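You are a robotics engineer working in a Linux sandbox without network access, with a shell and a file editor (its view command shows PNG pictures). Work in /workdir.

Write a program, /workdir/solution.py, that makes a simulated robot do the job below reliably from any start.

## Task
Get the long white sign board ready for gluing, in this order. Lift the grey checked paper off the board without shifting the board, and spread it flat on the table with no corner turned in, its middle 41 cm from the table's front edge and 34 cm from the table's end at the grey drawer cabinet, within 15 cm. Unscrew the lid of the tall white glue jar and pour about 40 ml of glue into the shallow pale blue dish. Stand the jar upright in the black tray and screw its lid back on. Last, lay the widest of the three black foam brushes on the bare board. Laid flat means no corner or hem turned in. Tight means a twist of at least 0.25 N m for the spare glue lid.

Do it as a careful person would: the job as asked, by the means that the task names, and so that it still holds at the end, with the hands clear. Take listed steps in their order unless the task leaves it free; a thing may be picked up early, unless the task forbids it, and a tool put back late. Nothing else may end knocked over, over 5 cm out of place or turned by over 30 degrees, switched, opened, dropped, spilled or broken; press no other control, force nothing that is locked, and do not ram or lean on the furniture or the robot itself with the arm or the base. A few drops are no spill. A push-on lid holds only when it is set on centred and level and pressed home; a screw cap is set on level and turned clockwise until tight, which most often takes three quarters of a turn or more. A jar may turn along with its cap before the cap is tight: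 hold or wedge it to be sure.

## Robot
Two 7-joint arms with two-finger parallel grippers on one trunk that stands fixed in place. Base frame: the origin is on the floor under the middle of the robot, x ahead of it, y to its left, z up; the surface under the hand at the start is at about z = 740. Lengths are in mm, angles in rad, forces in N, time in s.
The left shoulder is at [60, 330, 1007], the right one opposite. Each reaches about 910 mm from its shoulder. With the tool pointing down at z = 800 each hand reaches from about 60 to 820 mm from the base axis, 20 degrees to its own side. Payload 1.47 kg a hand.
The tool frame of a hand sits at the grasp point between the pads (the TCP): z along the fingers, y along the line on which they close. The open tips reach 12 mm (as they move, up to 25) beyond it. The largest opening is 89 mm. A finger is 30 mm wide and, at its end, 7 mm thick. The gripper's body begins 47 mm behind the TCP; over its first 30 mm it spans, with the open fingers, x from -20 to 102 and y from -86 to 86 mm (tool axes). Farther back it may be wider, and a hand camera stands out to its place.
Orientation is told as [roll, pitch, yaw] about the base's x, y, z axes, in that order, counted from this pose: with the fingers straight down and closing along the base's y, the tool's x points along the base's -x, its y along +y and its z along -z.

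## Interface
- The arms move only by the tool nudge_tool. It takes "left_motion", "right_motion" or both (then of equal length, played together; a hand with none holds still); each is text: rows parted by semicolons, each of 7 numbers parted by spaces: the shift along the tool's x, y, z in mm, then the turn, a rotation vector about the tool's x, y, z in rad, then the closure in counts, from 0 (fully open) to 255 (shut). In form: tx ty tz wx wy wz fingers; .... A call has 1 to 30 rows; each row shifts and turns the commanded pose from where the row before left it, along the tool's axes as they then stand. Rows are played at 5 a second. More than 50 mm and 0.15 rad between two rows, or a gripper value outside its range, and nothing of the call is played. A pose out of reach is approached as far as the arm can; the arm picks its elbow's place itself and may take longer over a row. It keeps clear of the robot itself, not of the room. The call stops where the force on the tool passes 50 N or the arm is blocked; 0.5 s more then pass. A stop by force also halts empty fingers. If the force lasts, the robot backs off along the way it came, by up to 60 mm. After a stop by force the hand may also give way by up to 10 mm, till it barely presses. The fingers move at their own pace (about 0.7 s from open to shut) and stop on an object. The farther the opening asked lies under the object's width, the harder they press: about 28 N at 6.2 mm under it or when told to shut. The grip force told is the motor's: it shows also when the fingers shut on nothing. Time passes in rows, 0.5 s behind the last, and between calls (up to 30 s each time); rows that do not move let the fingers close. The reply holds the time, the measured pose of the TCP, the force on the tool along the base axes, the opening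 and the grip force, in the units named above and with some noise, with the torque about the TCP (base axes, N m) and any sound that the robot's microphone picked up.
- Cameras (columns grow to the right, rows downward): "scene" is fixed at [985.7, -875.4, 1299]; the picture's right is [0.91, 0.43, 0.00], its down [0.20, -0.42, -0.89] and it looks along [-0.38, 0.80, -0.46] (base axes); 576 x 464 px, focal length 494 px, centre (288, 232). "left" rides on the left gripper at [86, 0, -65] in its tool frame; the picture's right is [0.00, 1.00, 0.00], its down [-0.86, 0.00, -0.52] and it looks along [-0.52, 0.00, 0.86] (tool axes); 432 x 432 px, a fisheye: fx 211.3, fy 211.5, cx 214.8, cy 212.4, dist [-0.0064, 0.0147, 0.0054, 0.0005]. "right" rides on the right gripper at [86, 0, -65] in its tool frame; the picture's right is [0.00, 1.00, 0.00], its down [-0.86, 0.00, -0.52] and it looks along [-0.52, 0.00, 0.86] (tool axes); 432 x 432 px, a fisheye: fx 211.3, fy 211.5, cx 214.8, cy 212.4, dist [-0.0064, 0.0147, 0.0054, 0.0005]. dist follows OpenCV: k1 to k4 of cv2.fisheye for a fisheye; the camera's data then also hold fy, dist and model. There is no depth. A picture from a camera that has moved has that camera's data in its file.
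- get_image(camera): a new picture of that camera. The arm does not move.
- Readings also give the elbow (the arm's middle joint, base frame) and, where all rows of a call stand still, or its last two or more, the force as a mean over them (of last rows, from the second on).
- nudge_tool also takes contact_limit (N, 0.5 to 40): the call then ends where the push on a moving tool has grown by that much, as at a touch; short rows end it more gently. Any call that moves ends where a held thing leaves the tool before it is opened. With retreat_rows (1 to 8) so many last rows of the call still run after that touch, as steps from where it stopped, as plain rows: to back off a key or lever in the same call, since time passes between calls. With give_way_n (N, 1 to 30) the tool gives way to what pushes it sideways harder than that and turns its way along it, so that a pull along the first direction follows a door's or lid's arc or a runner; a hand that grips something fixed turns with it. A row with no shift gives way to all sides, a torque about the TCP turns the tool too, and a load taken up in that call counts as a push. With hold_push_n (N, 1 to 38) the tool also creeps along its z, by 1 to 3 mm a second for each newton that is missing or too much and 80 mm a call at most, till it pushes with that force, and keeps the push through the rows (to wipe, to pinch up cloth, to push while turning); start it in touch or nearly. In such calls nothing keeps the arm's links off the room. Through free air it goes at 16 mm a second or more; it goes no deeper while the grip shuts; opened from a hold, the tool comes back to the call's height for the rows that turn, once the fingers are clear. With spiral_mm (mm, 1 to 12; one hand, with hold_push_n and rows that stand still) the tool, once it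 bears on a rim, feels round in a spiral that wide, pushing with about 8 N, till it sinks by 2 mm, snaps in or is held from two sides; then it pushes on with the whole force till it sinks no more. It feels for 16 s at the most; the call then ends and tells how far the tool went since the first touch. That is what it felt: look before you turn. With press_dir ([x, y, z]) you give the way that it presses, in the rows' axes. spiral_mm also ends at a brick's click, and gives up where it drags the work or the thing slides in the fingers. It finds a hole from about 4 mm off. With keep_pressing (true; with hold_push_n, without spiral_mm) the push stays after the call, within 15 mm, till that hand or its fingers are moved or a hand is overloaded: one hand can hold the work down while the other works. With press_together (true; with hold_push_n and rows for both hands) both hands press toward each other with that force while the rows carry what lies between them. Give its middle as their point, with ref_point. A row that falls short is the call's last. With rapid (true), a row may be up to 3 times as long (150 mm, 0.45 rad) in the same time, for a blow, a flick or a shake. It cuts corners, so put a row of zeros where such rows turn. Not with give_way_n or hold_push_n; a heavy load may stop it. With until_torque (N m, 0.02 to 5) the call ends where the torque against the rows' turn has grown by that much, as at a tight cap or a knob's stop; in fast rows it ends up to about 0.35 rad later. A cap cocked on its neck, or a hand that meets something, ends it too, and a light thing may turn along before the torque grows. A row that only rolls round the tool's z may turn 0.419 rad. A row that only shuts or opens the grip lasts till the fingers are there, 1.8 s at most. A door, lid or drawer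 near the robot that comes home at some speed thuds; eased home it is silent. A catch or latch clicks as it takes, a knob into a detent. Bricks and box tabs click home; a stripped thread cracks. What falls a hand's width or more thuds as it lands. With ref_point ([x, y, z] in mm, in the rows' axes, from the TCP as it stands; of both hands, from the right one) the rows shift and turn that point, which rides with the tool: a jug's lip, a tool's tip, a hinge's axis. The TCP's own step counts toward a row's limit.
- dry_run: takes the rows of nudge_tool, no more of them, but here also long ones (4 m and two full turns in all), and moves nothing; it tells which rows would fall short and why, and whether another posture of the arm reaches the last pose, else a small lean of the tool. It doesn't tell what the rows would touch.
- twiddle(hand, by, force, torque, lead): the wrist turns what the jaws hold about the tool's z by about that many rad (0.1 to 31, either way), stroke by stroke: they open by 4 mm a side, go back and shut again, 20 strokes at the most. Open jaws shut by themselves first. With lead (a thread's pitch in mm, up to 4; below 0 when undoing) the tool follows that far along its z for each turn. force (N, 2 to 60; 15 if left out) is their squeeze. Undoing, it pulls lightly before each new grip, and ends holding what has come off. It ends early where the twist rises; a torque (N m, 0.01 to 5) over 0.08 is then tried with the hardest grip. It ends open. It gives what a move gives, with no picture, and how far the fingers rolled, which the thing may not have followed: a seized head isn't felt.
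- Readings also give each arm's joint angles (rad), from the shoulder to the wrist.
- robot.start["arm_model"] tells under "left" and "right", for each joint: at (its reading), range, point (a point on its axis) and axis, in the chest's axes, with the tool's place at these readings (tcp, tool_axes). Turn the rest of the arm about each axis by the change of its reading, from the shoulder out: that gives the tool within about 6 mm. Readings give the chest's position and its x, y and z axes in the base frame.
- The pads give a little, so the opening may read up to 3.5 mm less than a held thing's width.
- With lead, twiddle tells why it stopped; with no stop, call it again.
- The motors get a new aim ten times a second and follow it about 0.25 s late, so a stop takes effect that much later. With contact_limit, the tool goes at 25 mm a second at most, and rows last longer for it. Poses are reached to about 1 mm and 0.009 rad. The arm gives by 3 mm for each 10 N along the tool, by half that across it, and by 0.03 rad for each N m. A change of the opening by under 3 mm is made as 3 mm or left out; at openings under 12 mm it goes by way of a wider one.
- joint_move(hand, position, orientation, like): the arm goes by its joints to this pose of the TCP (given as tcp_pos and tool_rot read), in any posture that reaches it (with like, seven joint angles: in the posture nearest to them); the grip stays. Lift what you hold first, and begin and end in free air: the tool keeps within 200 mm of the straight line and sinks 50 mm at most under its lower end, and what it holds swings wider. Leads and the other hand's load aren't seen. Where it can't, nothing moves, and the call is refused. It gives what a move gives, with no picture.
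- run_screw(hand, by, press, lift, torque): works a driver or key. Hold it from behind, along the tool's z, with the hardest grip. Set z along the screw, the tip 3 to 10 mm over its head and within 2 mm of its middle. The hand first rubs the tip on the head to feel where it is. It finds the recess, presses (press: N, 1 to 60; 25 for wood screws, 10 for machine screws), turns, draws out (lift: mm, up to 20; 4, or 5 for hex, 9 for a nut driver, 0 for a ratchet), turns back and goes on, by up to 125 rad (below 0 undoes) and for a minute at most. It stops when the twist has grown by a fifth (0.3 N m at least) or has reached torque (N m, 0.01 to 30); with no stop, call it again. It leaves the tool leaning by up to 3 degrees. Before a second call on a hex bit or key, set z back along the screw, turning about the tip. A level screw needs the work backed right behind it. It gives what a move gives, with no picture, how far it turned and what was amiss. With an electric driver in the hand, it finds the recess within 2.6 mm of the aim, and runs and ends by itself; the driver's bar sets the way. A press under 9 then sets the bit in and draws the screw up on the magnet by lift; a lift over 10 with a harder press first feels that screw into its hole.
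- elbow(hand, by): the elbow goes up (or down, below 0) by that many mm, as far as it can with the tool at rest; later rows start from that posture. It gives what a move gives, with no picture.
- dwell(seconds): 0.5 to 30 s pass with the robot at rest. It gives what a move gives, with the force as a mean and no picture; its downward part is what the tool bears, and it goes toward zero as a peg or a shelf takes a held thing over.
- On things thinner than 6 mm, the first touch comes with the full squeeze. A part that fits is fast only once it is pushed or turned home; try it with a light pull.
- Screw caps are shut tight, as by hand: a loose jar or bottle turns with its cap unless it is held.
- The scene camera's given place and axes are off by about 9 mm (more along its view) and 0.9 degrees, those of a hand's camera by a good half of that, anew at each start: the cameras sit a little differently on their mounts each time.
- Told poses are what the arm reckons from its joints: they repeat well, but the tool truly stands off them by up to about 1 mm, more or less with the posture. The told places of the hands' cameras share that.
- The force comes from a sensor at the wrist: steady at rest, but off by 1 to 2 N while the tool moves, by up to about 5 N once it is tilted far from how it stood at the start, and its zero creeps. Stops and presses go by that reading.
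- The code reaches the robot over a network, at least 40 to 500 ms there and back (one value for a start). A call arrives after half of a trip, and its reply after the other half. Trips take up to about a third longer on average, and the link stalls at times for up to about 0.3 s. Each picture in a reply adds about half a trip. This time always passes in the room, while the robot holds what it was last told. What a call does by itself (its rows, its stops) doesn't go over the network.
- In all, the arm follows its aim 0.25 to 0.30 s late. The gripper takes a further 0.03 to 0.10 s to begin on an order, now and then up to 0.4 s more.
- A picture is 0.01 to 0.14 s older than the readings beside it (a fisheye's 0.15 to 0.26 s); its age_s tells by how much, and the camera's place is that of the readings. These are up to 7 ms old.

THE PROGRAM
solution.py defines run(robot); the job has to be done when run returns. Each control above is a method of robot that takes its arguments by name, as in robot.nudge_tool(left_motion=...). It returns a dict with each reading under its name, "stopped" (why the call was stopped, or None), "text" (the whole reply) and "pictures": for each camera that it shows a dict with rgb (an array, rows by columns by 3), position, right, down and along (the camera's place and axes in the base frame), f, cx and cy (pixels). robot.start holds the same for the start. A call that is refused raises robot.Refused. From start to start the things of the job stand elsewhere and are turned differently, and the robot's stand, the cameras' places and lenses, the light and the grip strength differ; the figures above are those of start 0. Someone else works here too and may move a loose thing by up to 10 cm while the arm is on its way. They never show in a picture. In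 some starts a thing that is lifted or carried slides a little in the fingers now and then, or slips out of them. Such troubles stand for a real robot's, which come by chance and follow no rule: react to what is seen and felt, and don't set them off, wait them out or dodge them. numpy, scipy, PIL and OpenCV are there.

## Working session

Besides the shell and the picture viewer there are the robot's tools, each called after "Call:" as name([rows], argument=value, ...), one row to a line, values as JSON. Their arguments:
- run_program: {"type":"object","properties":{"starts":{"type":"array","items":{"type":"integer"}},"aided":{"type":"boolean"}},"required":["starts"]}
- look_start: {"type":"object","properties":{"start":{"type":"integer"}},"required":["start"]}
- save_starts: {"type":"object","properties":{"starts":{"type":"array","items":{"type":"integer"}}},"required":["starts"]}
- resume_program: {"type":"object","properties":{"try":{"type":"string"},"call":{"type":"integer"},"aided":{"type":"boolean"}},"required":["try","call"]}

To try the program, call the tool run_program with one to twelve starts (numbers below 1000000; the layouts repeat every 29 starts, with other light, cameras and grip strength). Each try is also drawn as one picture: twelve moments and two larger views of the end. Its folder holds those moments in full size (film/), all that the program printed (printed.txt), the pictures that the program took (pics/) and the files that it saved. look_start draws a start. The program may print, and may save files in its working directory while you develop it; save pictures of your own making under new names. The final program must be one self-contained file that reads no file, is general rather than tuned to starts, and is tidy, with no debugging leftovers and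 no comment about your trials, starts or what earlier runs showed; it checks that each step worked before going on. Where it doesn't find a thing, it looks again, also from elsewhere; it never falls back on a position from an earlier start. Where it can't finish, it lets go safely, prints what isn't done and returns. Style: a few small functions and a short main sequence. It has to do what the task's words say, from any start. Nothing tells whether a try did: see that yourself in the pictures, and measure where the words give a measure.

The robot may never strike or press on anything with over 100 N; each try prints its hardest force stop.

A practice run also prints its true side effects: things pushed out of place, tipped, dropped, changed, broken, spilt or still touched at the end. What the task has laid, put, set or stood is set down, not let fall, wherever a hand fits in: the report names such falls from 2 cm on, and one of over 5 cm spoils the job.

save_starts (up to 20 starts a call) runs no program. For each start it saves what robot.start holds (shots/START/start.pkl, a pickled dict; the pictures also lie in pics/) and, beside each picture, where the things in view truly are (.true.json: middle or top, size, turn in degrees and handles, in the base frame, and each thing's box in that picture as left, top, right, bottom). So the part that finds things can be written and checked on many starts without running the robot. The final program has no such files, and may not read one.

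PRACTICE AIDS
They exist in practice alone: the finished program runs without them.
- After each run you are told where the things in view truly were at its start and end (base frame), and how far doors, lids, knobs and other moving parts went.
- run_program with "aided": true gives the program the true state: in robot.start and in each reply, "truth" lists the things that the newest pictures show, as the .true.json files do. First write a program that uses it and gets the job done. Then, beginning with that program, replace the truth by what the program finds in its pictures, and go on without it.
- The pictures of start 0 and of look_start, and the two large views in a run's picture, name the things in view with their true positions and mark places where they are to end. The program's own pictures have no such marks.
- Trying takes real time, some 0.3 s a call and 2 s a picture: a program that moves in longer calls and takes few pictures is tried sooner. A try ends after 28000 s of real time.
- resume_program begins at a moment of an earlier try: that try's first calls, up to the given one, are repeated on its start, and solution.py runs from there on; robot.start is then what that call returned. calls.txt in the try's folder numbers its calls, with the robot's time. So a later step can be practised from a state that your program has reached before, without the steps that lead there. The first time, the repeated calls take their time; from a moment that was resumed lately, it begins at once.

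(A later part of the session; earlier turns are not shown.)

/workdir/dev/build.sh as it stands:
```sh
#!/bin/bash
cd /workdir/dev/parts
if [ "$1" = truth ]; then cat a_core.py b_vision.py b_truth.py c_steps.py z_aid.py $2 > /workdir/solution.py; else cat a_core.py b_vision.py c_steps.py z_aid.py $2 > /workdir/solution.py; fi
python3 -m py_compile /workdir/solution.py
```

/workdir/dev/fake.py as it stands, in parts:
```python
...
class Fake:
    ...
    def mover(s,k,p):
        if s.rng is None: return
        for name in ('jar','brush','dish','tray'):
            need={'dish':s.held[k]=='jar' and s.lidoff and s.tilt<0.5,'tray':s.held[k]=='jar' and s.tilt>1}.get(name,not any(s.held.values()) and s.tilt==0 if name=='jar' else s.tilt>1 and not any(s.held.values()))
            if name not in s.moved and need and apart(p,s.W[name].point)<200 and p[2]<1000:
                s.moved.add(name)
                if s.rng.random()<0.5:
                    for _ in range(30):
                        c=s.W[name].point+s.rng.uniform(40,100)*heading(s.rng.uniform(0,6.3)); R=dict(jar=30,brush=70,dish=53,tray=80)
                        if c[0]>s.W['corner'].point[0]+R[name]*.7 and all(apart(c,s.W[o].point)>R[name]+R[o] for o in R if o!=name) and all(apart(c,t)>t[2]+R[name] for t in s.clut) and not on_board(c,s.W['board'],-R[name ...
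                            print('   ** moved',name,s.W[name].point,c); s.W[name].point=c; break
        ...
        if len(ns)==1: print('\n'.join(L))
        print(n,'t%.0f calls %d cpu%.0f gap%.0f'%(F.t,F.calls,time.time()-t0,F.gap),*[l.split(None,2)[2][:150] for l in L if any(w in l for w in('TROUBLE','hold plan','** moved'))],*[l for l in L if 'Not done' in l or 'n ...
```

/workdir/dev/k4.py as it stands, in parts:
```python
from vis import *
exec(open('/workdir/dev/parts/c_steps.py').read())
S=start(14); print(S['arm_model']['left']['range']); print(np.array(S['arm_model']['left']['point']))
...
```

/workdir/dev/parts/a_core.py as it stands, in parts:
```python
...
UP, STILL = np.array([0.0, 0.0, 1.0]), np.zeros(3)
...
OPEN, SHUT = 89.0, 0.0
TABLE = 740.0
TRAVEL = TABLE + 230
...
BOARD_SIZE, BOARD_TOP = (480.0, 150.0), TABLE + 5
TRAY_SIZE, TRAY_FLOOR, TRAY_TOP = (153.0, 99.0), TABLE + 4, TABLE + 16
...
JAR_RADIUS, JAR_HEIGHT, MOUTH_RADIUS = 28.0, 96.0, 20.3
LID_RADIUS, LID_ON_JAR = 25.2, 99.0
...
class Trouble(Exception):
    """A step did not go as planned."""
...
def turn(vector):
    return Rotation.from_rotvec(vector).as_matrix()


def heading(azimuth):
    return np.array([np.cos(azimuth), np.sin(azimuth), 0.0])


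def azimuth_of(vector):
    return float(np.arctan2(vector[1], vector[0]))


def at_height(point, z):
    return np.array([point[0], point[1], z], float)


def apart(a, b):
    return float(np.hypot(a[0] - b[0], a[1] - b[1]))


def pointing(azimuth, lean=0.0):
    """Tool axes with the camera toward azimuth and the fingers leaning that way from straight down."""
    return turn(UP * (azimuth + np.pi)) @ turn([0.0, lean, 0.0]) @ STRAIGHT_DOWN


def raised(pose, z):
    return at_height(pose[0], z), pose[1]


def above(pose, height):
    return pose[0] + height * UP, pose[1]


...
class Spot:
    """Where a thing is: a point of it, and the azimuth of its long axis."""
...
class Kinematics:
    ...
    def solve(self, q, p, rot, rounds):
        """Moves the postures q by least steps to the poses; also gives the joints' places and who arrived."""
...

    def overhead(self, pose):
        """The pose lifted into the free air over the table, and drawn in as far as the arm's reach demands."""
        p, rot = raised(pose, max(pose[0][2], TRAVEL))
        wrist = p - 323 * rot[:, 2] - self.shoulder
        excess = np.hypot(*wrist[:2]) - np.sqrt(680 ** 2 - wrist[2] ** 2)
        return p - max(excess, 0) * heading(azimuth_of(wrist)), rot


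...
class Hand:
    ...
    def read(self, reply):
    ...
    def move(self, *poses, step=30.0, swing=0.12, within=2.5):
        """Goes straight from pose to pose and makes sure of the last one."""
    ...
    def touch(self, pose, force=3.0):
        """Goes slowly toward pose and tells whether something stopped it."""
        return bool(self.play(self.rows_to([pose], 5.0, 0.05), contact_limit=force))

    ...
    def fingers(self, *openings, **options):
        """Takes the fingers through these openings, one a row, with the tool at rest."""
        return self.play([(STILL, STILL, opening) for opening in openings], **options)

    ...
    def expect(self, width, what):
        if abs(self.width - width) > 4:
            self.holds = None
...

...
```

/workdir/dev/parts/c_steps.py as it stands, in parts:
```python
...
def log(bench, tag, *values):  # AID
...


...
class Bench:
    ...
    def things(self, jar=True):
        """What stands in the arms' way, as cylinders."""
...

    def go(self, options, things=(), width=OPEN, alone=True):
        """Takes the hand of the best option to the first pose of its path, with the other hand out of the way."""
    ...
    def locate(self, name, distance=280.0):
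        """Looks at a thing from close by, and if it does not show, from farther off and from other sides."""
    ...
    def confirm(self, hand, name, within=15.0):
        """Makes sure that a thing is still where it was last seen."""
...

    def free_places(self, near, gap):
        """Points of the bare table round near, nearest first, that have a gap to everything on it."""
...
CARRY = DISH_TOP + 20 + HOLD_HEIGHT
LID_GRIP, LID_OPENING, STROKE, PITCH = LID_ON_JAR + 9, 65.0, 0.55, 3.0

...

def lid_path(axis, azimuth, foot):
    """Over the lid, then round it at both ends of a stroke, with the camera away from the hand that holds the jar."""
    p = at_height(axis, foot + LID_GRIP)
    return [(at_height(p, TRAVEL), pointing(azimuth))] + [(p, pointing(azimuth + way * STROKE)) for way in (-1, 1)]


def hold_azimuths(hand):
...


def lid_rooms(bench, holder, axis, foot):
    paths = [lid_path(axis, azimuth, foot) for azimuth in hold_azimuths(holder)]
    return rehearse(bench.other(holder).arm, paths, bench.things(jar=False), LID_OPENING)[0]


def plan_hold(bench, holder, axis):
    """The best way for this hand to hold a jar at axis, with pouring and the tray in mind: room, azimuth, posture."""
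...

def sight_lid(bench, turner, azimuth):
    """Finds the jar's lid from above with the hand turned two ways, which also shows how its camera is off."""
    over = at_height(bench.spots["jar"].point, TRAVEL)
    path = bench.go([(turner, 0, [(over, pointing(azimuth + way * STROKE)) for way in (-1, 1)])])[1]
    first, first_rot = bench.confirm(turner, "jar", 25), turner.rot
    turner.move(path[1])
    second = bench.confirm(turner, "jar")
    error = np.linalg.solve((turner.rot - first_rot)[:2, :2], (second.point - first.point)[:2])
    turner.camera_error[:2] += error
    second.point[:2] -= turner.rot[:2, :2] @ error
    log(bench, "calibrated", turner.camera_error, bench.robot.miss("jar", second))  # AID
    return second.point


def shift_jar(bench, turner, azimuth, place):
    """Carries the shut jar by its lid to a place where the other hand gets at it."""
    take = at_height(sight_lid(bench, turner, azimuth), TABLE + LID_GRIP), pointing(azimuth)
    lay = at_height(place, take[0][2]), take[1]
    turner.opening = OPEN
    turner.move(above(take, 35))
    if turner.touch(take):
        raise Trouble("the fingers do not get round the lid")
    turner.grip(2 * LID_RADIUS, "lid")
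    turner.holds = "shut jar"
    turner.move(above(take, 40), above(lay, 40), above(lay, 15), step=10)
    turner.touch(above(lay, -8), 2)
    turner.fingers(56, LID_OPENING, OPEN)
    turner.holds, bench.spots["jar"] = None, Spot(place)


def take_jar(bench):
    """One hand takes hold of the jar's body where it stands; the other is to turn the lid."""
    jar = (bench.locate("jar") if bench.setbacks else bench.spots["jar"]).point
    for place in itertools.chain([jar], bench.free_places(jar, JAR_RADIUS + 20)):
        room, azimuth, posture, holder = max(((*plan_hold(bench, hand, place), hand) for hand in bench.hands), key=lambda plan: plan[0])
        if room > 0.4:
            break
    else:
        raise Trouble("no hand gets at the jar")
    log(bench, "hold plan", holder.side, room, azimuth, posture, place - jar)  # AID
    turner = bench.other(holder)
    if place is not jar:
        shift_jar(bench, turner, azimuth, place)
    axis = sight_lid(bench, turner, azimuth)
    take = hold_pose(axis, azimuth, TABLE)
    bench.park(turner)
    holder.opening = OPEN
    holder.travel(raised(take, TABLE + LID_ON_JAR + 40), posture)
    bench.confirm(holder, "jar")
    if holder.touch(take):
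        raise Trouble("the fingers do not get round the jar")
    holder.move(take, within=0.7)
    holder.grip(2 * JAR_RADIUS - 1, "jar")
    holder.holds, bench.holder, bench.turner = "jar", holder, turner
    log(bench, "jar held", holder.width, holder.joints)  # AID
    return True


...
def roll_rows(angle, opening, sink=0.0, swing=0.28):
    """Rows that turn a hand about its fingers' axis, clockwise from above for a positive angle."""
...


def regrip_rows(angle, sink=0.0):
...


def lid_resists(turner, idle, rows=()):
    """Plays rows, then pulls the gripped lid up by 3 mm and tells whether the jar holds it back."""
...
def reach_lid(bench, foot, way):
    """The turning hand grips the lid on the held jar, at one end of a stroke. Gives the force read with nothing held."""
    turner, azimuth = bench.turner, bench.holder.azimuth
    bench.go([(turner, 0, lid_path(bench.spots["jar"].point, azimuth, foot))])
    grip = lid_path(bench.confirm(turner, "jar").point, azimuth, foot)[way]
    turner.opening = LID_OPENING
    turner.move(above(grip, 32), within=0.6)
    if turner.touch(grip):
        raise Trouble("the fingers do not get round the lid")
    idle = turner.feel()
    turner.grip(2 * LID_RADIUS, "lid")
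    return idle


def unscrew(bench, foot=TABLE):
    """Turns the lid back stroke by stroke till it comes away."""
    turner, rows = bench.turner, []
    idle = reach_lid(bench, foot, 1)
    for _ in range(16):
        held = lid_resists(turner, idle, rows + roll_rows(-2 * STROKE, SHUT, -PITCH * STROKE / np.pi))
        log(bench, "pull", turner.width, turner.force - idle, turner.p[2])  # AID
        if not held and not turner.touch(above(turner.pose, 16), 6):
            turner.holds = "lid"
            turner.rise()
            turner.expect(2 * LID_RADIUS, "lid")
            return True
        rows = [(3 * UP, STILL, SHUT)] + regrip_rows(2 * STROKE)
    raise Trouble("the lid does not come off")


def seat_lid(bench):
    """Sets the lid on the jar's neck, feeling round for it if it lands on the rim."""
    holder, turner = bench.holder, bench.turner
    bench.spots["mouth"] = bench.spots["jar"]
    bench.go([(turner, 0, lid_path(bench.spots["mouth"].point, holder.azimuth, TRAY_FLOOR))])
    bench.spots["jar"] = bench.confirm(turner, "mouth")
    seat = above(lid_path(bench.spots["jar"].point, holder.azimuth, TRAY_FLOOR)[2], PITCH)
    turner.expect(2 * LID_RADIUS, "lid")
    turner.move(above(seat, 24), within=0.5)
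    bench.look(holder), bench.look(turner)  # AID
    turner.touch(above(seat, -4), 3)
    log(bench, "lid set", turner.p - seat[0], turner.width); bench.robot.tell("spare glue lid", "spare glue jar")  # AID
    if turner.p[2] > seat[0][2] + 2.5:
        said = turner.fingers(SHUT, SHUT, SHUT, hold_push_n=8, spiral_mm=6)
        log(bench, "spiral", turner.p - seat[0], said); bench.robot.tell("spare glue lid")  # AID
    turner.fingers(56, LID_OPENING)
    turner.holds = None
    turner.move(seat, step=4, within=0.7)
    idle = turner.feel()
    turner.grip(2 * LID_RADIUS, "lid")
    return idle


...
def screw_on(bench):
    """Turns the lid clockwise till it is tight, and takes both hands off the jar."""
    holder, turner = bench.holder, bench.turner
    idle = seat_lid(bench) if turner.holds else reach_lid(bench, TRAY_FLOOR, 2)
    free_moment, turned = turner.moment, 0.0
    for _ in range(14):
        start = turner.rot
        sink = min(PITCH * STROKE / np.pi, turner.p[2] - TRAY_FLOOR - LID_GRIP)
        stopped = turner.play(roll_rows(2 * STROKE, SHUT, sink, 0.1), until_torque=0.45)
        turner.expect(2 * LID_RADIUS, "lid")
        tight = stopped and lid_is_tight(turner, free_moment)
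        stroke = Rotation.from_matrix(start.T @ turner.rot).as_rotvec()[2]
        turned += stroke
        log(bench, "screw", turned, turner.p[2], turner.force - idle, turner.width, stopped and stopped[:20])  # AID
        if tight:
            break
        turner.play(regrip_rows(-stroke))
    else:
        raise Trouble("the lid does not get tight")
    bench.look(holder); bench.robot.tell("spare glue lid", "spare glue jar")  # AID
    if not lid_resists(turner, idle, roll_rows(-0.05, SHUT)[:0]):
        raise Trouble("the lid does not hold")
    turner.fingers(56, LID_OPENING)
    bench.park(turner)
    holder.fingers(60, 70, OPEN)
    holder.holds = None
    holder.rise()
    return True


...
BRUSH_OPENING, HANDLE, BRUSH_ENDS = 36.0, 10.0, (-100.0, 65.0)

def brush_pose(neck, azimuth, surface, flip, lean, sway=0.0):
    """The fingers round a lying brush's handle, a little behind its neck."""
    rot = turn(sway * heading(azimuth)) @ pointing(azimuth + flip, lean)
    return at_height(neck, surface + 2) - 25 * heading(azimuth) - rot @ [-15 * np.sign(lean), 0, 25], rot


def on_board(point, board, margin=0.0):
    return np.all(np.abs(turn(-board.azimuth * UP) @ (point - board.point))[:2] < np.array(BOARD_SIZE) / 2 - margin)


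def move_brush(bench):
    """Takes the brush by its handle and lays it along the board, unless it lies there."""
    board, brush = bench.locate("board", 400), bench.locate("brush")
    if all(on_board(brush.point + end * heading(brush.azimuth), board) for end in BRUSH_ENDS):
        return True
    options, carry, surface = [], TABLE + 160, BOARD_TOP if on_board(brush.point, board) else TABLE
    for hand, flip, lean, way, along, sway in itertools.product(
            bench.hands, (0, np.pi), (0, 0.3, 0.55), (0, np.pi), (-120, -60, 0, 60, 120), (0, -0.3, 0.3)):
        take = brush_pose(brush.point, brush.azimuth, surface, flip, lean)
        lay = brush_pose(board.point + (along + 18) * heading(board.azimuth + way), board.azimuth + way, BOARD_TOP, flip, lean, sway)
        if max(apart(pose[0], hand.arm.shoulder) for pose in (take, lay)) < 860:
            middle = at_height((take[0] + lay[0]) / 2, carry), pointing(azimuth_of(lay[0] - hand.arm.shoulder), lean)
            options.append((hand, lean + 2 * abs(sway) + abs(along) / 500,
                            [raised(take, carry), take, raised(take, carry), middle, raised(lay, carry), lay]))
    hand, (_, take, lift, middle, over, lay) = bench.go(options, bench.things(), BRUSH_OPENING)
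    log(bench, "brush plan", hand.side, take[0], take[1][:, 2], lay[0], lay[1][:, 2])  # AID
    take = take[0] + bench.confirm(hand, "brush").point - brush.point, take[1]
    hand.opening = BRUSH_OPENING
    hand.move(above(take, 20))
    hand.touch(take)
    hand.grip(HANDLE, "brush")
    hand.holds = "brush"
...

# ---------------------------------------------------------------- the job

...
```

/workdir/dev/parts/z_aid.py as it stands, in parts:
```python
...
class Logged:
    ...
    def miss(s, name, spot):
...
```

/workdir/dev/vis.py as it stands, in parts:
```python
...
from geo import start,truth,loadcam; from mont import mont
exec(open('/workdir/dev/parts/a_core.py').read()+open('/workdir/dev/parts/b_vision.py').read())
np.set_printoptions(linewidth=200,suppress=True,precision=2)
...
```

```bash
cd /workdir/dev; cp -r parts parts_v3; python3 - <<'EOF'
import re
p='/workdir/dev/parts/c_steps.py'; s=open(p).read()
def rep(a,b,n=1):
    global s
    assert s.count(a)==n,(a,s.count(a))
    s=s.replace(a,b)
rep('LID_GRIP, LID_OPENING, STROKE, PITCH = LID_ON_JAR + 9, 65.0, 0.55, 3.0','LID_GRIP, LID_OPENING, STROKE, PITCH = LID_ON_JAR + 9, 65.0, 0.8, 3.0')
rep('''def lid_path(axis, azimuth, foot):
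    """Over the lid, then round it at both ends of a stroke, with the camera away from the hand that holds the jar."""
    p = at_height(axis, foot + LID_GRIP)
    return [(at_height(p, TRAVEL), pointing(azimuth))] + [(p, pointing(azimuth + way * STROKE)) for way in (-1, 1)]
''','''def lid_path(holder, axis, azimuth, foot):
    """Over the lid, then round it at both ends of a stroke, with the camera away from the hand that holds the jar."""
    p, middle = at_height(axis, foot + LID_GRIP), azimuth + 0.15 * holder.sign
    return [(at_height(p, TRAVEL), pointing(middle))] + [(p, pointing(middle + way * STROKE / 2)) for way in (-1, 1)]
''')
rep('paths = [lid_path(axis, azimuth, foot) for azimuth in hold_azimuths(holder)]','paths = [lid_path(holder, axis, azimuth, foot) for azimuth in hold_azimuths(holder)]')
rep('[(over, pointing(azimuth + way * STROKE)) for way in (-1, 1)]','[(over, pointing(azimuth - turner.sign * swing)) for swing in (-0.25, 0.85)]')
rep('''    turner, azimuth = bench.turner, bench.holder.azimuth
    bench.go([(turner, 0, lid_path(bench.spots["jar"].point, azimuth, foot))])
    grip = lid_path(bench.confirm(turner, "jar").point, azimuth, foot)[way]
''','''    holder, turner = bench.holder, bench.turner
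    bench.go([(turner, 0, lid_path(holder, bench.spots["jar"].point, holder.azimuth, foot))])
    grip = lid_path(holder, bench.confirm(turner, "jar").point, holder.azimuth, foot)[way]
''')
rep('for _ in range(16):\n        held = lid_resists(turner, idle, rows + roll_rows(-2 * STROKE, SHUT, -PITCH * STROKE / np.pi))','for _ in range(20):\n        held = lid_resists(turner, idle, rows + roll_rows(-STROKE, SHUT, -PITCH * STROKE / (2 * np.pi)))')
rep('regrip_rows(2 * STROKE)','regrip_rows(STROKE)')
rep('lid_path(bench.spots["mouth"].point, holder.azimuth, TRAY_FLOOR)','lid_path(holder, bench.spots["mouth"].point, holder.azimuth, TRAY_FLOOR)')
rep('lid_path(bench.spots["jar"].point, holder.azimuth, TRAY_FLOOR)[2]','lid_path(holder, bench.spots["jar"].point, holder.azimuth, TRAY_FLOOR)[2]')
rep('for _ in range(14):\n        start','for _ in range(18):\n        start')
rep('min(PITCH * STROKE / np.pi,','min(PITCH * STROKE / (2 * np.pi),')
rep('roll_rows(2 * STROKE, SHUT, sink, 0.1)','roll_rows(STROKE, SHUT, sink, 0.1)')
rep('lid_resists(turner, idle, roll_rows(-0.05, SHUT)[:0])','lid_resists(turner, idle)')
rep('''    for place in itertools.chain([jar], bench.free_places(jar, JAR_RADIUS + 20)):
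        room, azimuth, posture, holder = max(((*plan_hold(bench, hand, place), hand) for hand in bench.hands), key=lambda plan: plan[0])
        if room > 0.4:
            break
    else:
        raise Trouble("no hand gets at the jar")
''','''    plans = []
    for place in itertools.islice(itertools.chain([jar], bench.free_places(jar, JAR_RADIUS + 20)), 24):
        plans += [(*plan_hold(bench, hand, place), hand, place) for hand in bench.hands]
        room, azimuth, posture, holder, place = max(plans, key=lambda plan: plan[0] + 0.1 * (plan[4] is jar))
        if room > 0.33:
            break
    if room < 0:
        raise Trouble("no hand gets at the jar")
''')
rep('''def brush_pose(neck, azimuth, surface, flip, lean, sway=0.0):
    """The fingers round a lying brush's handle, a little behind its neck."""
    rot = turn(sway * heading(azimuth)) @ pointing(azimuth + flip, lean)
''','''def brush_pose(neck, azimuth, surface, flip, lean):
    """The fingers round a lying brush's handle, a little behind its neck."""
    rot = pointing(azimuth + flip, lean)
''')
rep('''    for hand, flip, lean, way, along, sway in itertools.product(
            bench.hands, (0, np.pi), (0, 0.3, 0.55), (0, np.pi), (-120, -60, 0, 60, 120), (0, -0.3, 0.3)):
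        take = brush_pose(brush.point, brush.azimuth, surface, flip, lean)
        lay = brush_pose(board.point + (along + 18) * heading(board.azimuth + way), board.azimuth + way, BOARD_TOP, flip, lean, sway)
        if max(apart(pose[0], hand.arm.shoulder) for pose in (take, lay)) < 860:
            middle = at_height((take[0] + lay[0]) / 2, carry), pointing(azimuth_of(lay[0] - hand.arm.shoulder), lean)
            options.append((hand, lean + 2 * abs(sway) + abs(along) / 500,
''','''    for hand, flip, lean, way, skew, along in itertools.product(
            bench.hands, (0, np.pi), (0, 0.3, 0.5, 0.65), (0, np.pi), (0, -0.4, 0.4, -0.75, 0.75), (-130, -65, 0, 65, 130)):
        take, azimuth = brush_pose(brush.point, brush.azimuth, surface, flip, lean), board.azimuth + way + skew
        lay = brush_pose(board.point + along * heading(board.azimuth) + 12 * heading(azimuth), azimuth, BOARD_TOP, flip, lean)
        if max(hand.arm.excess(raised(pose, carry)) for pose in (take, lay)) < 10:
            middle = at_height((take[0] + lay[0]) / 2, carry), pointing(azimuth_of(lay[0] - hand.arm.shoulder), lean)
            options.append((hand, lean + abs(skew) + abs(along) / 500,
''')
rep('''def on_board(point, board, margin=0.0):
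    return np.all(np.abs(turn(-board.azimuth * UP) @ (point - board.point))[:2] < np.array(BOARD_SIZE) / 2 - margin)''','''def on_board(point, board):
    return np.all(np.abs(turn(-board.azimuth * UP) @ (point - board.point))[:2] < np.array(BOARD_SIZE) / 2)''')
rep('options, carry, surface = [], TABLE + 160,','options, carry, surface = [], TABLE + 150,')
open(p,'w').write(s)
p='/workdir/dev/parts/a_core.py'; s=open(p).read()
rep('''    def overhead(self, pose):
        """The pose lifted into the free air over the table, and drawn in as far as the arm's reach demands."""
        p, rot = raised(pose, max(pose[0][2], TRAVEL))
        wrist = p - 323 * rot[:, 2] - self.shoulder
        excess = np.hypot(*wrist[:2]) - np.sqrt(680 ** 2 - wrist[2] ** 2)
        return p - max(excess, 0) * heading(azimuth_of(wrist)), rot
''','''    def wrist(self, pose):
        return pose[0] - 323 * pose[1][:, 2] - self.shoulder

    def excess(self, pose):
        """By how much a pose lies too far out for the arm."""
        wrist = self.wrist(pose)
        return np.hypot(*wrist[:2]) - np.sqrt(680 ** 2 - wrist[2] ** 2)

    def overhead(self, pose):
        """The pose lifted into the free air over the table, and drawn in as far as the arm's reach demands."""
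        pose = raised(pose, max(pose[0][2], TRAVEL))
        return pose[0] - max(self.excess(pose), 0) * heading(azimuth_of(self.wrist(pose))), pose[1]
''')
open(p,'w').write(s)
EOF
sed -i "s/not on_board(c,s.W\['board'\],-R\[name\])/not np.all(np.abs(turn(-s.W['board'].azimuth*UP)@(c-s.W['board'].point))[:2]<np.array(BOARD_SIZE)\/2+R[name])/" fake.py
sed -i "s/\*\[l.split(None,2)\[2\]\[:150\] for l in L if any(w in l for w in('TROUBLE','hold plan','\*\* moved'))\]/*[l.split(None,2)[2][:60] for l in L if any(w in l for w in KEYS)]/; s/^CLUT=/import os; KEYS=os.environ.get('KEYS','TROUBLE,hold plan').split(',')\nCLUT=/" fake.py
bash build.sh dev; (KEYS="TROUBLE,hold plan,brush plan" OMP_NUM_THREADS=1 timeout 560 python3 fake.py 0 $(seq 0 14) > /tmp/f0.txt 2>&1 &  KEYS="TROUBLE,hold plan,brush plan" OMP_NUM_THREADS=1 timeout 560 python3 fake.py 0 $(seq 15 28) > /tmp/f1.txt 2>&1; wait); cat /tmp/f0.txt /tmp/f1.txt | cut -c1-230
```

```text
0 | t310 calls 140 cpu6 gap45 | hold plan left 0.7 -1.3 [ 1.36  0.52 -0.46  1.82  2.55  0.71 | brush plan right [ 441.02 -474.82  767.  ] [ 0.  0. -1.] [ 6
1 | t317 calls 142 cpu4 gap88 | hold plan right 0.8 1.5 [-1.45 -0.26  1.03  2.63  1.3   1.81 | brush plan right [ 299.28 -527.4   771.13] [-0.47 -0.1  -0.8
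2 | t94 calls 39 cpu10 gap99 | hold plan right 0.35 0.9 [-1.42 -0.72  0.96  2.91  1.89  1.8 | TROUBLE take_jar no arm has a clear way there | hold plan right 0.35 0.9 [-1.42 -0.72  0.96  2.91  1.89  1.8 | TROUBLE take_jar no arm h
3 | t315 calls 142 cpu5 gap68 | hold plan left 0.8 -1.7 [ 1.34  0.02 -0.58  2.47  1.99  1.07 | brush plan right [ 403.77 -410.47  770.32] [ 0.1  -0.28 -0.9
4 | t309 calls 141 cpu4 gap87 | hold plan right 0.81 1.5 [-1.32  0.22  1.    2.35  1.14  1.4 | brush plan right [ 426.12 -430.24  770.32] [-0.09  0.28 -0.9
5 | t313 calls 142 cpu5 gap99 | hold plan left 0.87 -1.3 [ 1.27  0.36 -0.47  2.06  2.44  0.8 | brush plan right [ 421.8  -431.53  770.32] [ 0.27 -0.12 -0.9
6 | t315 calls 141 cpu6 gap56 | hold plan right 0.87 1.7 [-1.03  0.16  1.03  2.39  1.27  1.4 | brush plan left [335.44 -12.06 770.32] [-0.26 -0.14 -0.96] [
7 | t315 calls 141 cpu4 gap88 | hold plan right 0.87 1.5 [ 1.13  0.18 -0.54  2.3   2.05  1.0 | brush plan left [334.47 -18.68 770.32] [-0.29 -0.05 -0.96] [
8 | t316 calls 141 cpu5 gap92 | hold plan left 0.61 -1.5 [ 1.61  0.62 -0.47  1.68  2.6   0.6 | brush plan right [ 364.57 -450.9   770.32] [-0.08 -0.28 -0.9
9 | t308 calls 141 cpu5 gap26 | hold plan right 0.62 1.9 [-0.91  0.65  0.86  1.88  0.77  1.5 | brush plan right [ 405.91 -208.02  770.32] [-0.11  0.27 -0.9
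10 | t312 calls 141 cpu5 gap99 | hold plan left 0.43 -1.3 [ 1.3   0.39 -0.47  2.01  2.48  0.8 | brush plan right [ 307.04 -460.29  770.32] [-0.18  0.23 -0.9
11 | t311 calls 140 cpu4 gap82 | hold plan left 0.35 -1.3 [ 1.39  0.77 -0.47  1.44  2.57  0.5 | brush plan right [ 452.69 -275.53  770.32] [ 0.26  0.15 -0.9
12 | t317 calls 142 cpu4 gap97 | hold plan left 0.45 -1.5 [ 1.68  0.72 -0.48  1.52  2.68  0.5 | brush plan right [ 325.12 -290.12  770.32] [-0.29  0.02 -0.9
13 | t323 calls 147 cpu5 gap84 | hold plan left 0.87 -1.5 [-0.62 -0.55  1.09  2.78  2.11  1.5 | TROUBLE move_brush no arm has a clear way there | TROUBLE move_brush no arm has a clear way there | TROUBLE move_brush no arm has a cl
14 | t314 calls 141 cpu4 gap99 | hold plan left 0.7 -1.3 [-0.7  -0.68  1.04  2.87  2.18  1.54 | brush plan right [ 278.38 -535.28  770.32] [ 0.21  0.21 -0.9
15 | t311 calls 140 cpu4 gap99 | hold plan left 0.56 -1.5 [ 1.54  0.13 -0.49  2.33  2.5   0.8 | brush plan right [ 396.84 -318.2   770.32] [ 0.17  0.24 -0.9
16 | t312 calls 139 cpu4 gap99 | hold plan left 0.54 -1.5 [ 1.59  0.39 -0.47  2.    2.58  0.7 | brush plan right [ 448.92 -294.92  770.98] [-0.58 -0.18 -0.8
17 | t313 calls 140 cpu4 gap83 | hold plan left 0.87 -1.7 [ 1.22  0.82 -0.46  1.4   2.11  1.0 | brush plan right [ 434.47 -202.33  770.32] [ 0.15 -0.26 -0.9
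18 | t317 calls 142 cpu4 gap86 | hold plan left 0.87 -1.5 [ 1.41  0.94 -0.46  1.18  2.37  0.6 | brush plan right [ 325.29 -359.96  770.32] [-0.23 -0.18 -0.9
19 | t318 calls 143 cpu5 gap98 | hold plan left 0.68 -1.5 [ 1.44  0.47 -0.46  1.9   2.43  0.8 | brush plan right [ 438.04 -390.61  770.32] [-0.12 -0.27 -0.9
20 | t323 calls 146 cpu6 gap32 | hold plan left 0.87 -1.5 [-0.25 -0.6   1.08  2.82  2.37  1.2 | TROUBLE move_brush no arm has a clear way there | TROUBLE move_brush no arm has a clear way there | TROUBLE move_brush no arm has a cl
21 | t338 calls 152 cpu7 gap79 | hold plan left 0.69 -2.1 [ 0.72  0.95 -0.43  1.17  1.69  1.7 | brush plan left [ 385.43 -318.25  771.13] [ 0.45 -0.17 -0.88
22 | t313 calls 140 cpu6 gap42 | hold plan left 0.58 -1.5 [ 1.23  0.72 -0.45  1.55  2.25  0.8 | brush plan right [ 446.23 -420.51  767.  ] [ 0.  0. -1.] [ 6
23 | t309 calls 141 cpu4 gap81 | hold plan right 0.5 0.7 [-0.77 -0.87  1.02  3.    2.5   1.27 | brush plan right [ 322.39 -380.    770.32] [-0.19  0.23 -0.9
24 | t312 calls 140 cpu6 gap95 | hold plan left 0.66 -1.3 [ 1.29  0.46 -0.46  1.92  2.48  0.7 | brush plan right [ 444.87 -421.31  771.13] [ 0.41 -0.25 -0.8
25 | t309 calls 141 cpu5 gap88 | hold plan right 0.62 1.7 [-1.07 -0.25  1.07  2.62  1.49  1.6 | brush plan right [ 451.44 -586.32  770.32] [ 0.24 -0.17 -0.9
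26 | t314 calls 141 cpu6 gap99 | hold plan left 0.41 -1.5 [ 1.59 -0.   -0.5   2.46  2.56  0.7 | brush plan right [ 408.47 -357.06  770.32] [ 0.01  0.3  -0.9
27 | t315 calls 142 cpu4 gap67 | hold plan left 0.6 -1.5 [-0.82 -0.65  1.02  2.85  1.93  1.74 | brush plan right [ 346.48 -407.86  770.32] [-0.07  0.29 -0.9
28 | t314 calls 141 cpu4 gap99 | hold plan left 0.51 -1.3 [ 1.28  0.38 -0.47  2.02  2.45  0.8 | brush plan right [ 261.28 -462.62  770.32] [-0.21  0.21 -0.9
```

```bash
cd /workdir/dev; python3 - <<'EOF'
p='/workdir/dev/parts/c_steps.py'; s=open(p).read()
def rep(a,b,n=1):
    global s
    assert s.count(a)==n,(a,s.count(a))
    s=s.replace(a,b)
def between(a,b,new):
    global s
    i=s.index(a); j=s.index(b,i); s=s[:i]+new+s[j:]
between('def sight_lid(','def take_jar(','''def sight_lid(bench, hand):
    """Finds the jar's lid from above with the hand turned two ways, which also shows how its camera is off."""
    over = at_height(bench.spots["jar"].point, TRAVEL)
    azimuth = azimuth_of(over - hand.arm.shoulder)
    options = [(hand, 0.1 * abs(swing), [(over, pointing(azimuth + swing + way)) for way in (-0.55, 0.55)]) for swing in (0, -0.8, 0.8)]
    path = bench.go(options)[1]
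    first, first_rot = bench.confirm(hand, "jar", 25), hand.rot
    hand.move(path[1])
    second = bench.confirm(hand, "jar")
    error = np.linalg.solve((hand.rot - first_rot)[:2, :2], (second.point - first.point)[:2])
    hand.camera_error[:2] += error
    second.point[:2] -= hand.rot[:2, :2] @ error
    log(bench, "calibrated", hand.camera_error, bench.robot.miss("jar", second))  # AID
    return second.point


def shift_jar(bench, place):
    """Carries the shut jar by its lid to a place where a hand gets at its body."""
    hand = min(bench.hands, key=lambda hand: apart(hand.arm.shoulder, bench.spots["jar"].point))
    take = at_height(sight_lid(bench, hand), TABLE + LID_GRIP), hand.rot
    lay = at_height(place, take[0][2]), take[1]
    hand.opening = OPEN
    hand.move(above(take, 35))
    if hand.touch(take):
        raise Trouble("the fingers do not get round the lid")
    hand.grip(2 * LID_RADIUS, "lid")
    hand.holds = "shut jar"
    hand.move(above(take, 40), above(lay, 40), above(lay, 15), step=10)
    hand.touch(above(lay, -8), 2)
    hand.fingers(56, LID_OPENING, OPEN)
    hand.holds, bench.spots["jar"] = None, Spot(place)


''')
rep('shift_jar(bench, turner, azimuth, place)','shift_jar(bench, place)')
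rep('axis = sight_lid(bench, turner, azimuth)','axis = sight_lid(bench, turner)')
between('def move_brush(','# ---------------------------------------------------------------- the job','''def lay_options(hand, take, brush, board):
    """The ways within reach to lay a brush on the board, once it is gripped in the pose take."""
    options = []
    for way, skew, along, sway in itertools.product((0, np.pi), (0, -0.4, 0.4, -0.75, 0.75), (-130, -65, 0, 65, 130), (0, -0.3, 0.3)):
        azimuth = board.azimuth + way + skew
        neck = at_height(board.point, BOARD_TOP) + along * heading(board.azimuth) + 12 * heading(azimuth)
        swing = turn(sway * heading(azimuth)) @ turn((azimuth - brush.azimuth) * UP)
        lay = neck + swing @ (take[0] - brush.point), swing @ take[1]
        if hand.arm.excess(above(lay, 60)) < -10:
            options.append((hand, abs(skew) + 2 * abs(sway) + abs(along) / 500, [above(lay, 60), lay]))
    return options


def move_brush(bench):
    """Takes the brush by its handle and lays it on the board, unless it lies there."""
    board, brush = bench.locate("board", 400), bench.locate("brush")
    if all(on_board(brush.point + end * heading(brush.azimuth), board) for end in BRUSH_ENDS):
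        return True
    brush.point[2], options = BOARD_TOP if on_board(brush.point, board) else TABLE, []
    for hand, flip, lean in itertools.product(bench.hands, (0, np.pi), (0, 0.3, 0.5)):
        take = brush_pose(brush, flip, lean)
        costs = [option[1] for option in lay_options(hand, take, brush, board)]
        if len(costs) > 3:
            options.append((hand, lean + min(costs), [above(take, 130), take]))
    hand, (lift, take) = bench.go(options, bench.things(), BRUSH_OPENING)
    lays = lay_options(hand, take, brush, board)
    take = take[0] + at_height(bench.confirm(hand, "brush").point - brush.point, 0), take[1]
    hand.opening = BRUSH_OPENING
    hand.move(above(take, 20))
    hand.touch(take)
    hand.grip(HANDLE, "brush")
    hand.holds = "brush"
    hand.move(lift, step=12)
    hand.expect(HANDLE, "brush")
    lay = bench.go(lays, bench.things(), HANDLE)[1][1]
    log(bench, "brush plan", hand.side, take[0], take[1][:, 2], lay[0], lay[1][:, 2])  # AID
    bench.spots["brush"] = Spot(at_height(lay[0], TABLE))
    hand.move(above(lay, 20))
    hand.expect(HANDLE, "brush")
    hand.touch(above(lay, -8), 2)
    log(bench, "brush down", hand.width, hand.p - lay[0])  # AID
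    hand.fingers(14, 18, 22, 22)
    hand.holds = None
    hand.move(above(lay, 40), step=10)


''')
rep('''def brush_pose(neck, azimuth, surface, flip, lean):
    """The fingers round a lying brush's handle, a little behind its neck."""
    rot = pointing(azimuth + flip, lean)
    return at_height(neck, surface + 2) - 25 * heading(azimuth) - rot''','''def brush_pose(brush, flip, lean):
    """The fingers round a lying brush's handle, a little behind its neck."""
    rot = pointing(brush.azimuth + flip, lean)
    return brush.point + 2 * UP - 25 * heading(brush.azimuth) - rot''')
open(p,'w').write(s)
EOF
bash build.sh dev; (KEYS="TROUBLE,brush plan" OMP_NUM_THREADS=1 timeout 560 python3 fake.py 0 $(seq 0 14) > /tmp/f0.txt 2>&1 &  KEYS="TROUBLE,brush plan" OMP_NUM_THREADS=1 timeout 560 python3 fake.py 0 $(seq 15 28) > /tmp/f1.txt 2>&1; wait); cat /tmp/f0.txt /tmp/f1.txt | cut -c1-230
```

```text
0 | t312 calls 143 cpu5 gap45 | brush plan right [ 441.02 -474.82  767.  ] [ 0.  0. -1.] [ 6
1 | t313 calls 144 cpu4 gap88 | brush plan right [ 293.65 -528.6   770.32] [-0.29 -0.06 -0.9
2 | t338 calls 155 cpu6 gap92 | brush plan right [ 442.32 -424.14  771.13] [-0.08  0.47 -0.8
3 | t317 calls 145 cpu6 gap68 | brush plan right [ 403.77 -410.47  770.32] [ 0.1  -0.28 -0.9
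4 | t310 calls 144 cpu4 gap87 | brush plan right [ 426.12 -430.24  770.32] [-0.09  0.28 -0.9
5 | t314 calls 145 cpu4 gap99 | brush plan right [ 421.8  -431.53  770.32] [ 0.27 -0.12 -0.9
6 | t314 calls 143 cpu4 gap56 | brush plan left [335.44 -12.06 770.32] [-0.26 -0.14 -0.96] [
7 | t313 calls 143 cpu5 gap88 | brush plan left [334.47 -18.68 770.32] [-0.29 -0.05 -0.96] [
8 | t315 calls 143 cpu5 gap92 | brush plan right [ 366.16 -445.36  771.13] [-0.13 -0.46 -0.8
9 | t309 calls 144 cpu4 gap26 | brush plan right [ 405.91 -208.02  770.32] [-0.11  0.27 -0.9
10 | t311 calls 143 cpu4 gap99 | brush plan right [ 311.31 -465.76  767.  ] [ 0.  0. -1.] [ 7
11 | t314 calls 143 cpu5 gap82 | brush plan right [ 452.69 -275.53  770.32] [ 0.26  0.15 -0.9
12 | t315 calls 144 cpu5 gap97 | brush plan right [ 325.12 -290.12  770.32] [-0.29  0.02 -0.9
13 | t317 calls 145 cpu4 gap84 | brush plan right [ 323.35 -511.6   770.32] [ 0.29 -0.06 -0.9
14 | t313 calls 143 cpu4 gap99 | brush plan right [ 278.38 -535.28  770.32] [ 0.21  0.21 -0.9
15 | t312 calls 143 cpu6 gap99 | brush plan right [ 393.45 -322.87  771.13] [ 0.28  0.39 -0.8
16 | t310 calls 141 cpu6 gap99 | brush plan right [ 447.   -295.5   771.13] [ 0.46  0.14 -0.8
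17 | t315 calls 143 cpu5 gap83 | brush plan right [ 434.47 -202.33  770.32] [ 0.15 -0.26 -0.9
18 | t315 calls 144 cpu5 gap86 | brush plan right [ 325.29 -359.96  770.32] [-0.23 -0.18 -0.9
19 | t318 calls 145 cpu4 gap98 | brush plan right [ 438.04 -390.61  770.32] [-0.12 -0.27 -0.9
20 | t317 calls 144 cpu4 gap32 | brush plan right [ 239.2  -414.16  770.32] [-0.24  0.17 -0.9
21 | t338 calls 155 cpu7 gap79 | brush plan left [ 385.43 -318.25  771.13] [ 0.45 -0.17 -0.88
22 | t315 calls 143 cpu7 gap42 | brush plan right [ 446.23 -420.51  767.  ] [ 0.  0. -1.] [ 6
23 | t308 calls 143 cpu7 gap81 | brush plan right [ 322.39 -380.    770.32] [-0.19  0.23 -0.9
24 | t313 calls 143 cpu7 gap95 | brush plan right [ 444.87 -421.31  771.13] [ 0.41 -0.25 -0.8
25 | t309 calls 143 cpu4 gap89 | brush plan right [ 451.44 -586.32  770.32] [ 0.24 -0.17 -0.9
26 | t315 calls 144 cpu4 gap99 | brush plan right [ 408.47 -357.06  770.32] [ 0.01  0.3  -0.9
27 | t315 calls 144 cpu5 gap67 | brush plan right [ 346.48 -407.86  770.32] [-0.07  0.29 -0.9
28 | t312 calls 143 cpu4 gap99 | brush plan right [ 261.28 -462.62  770.32] [-0.21  0.21 -0.9
```

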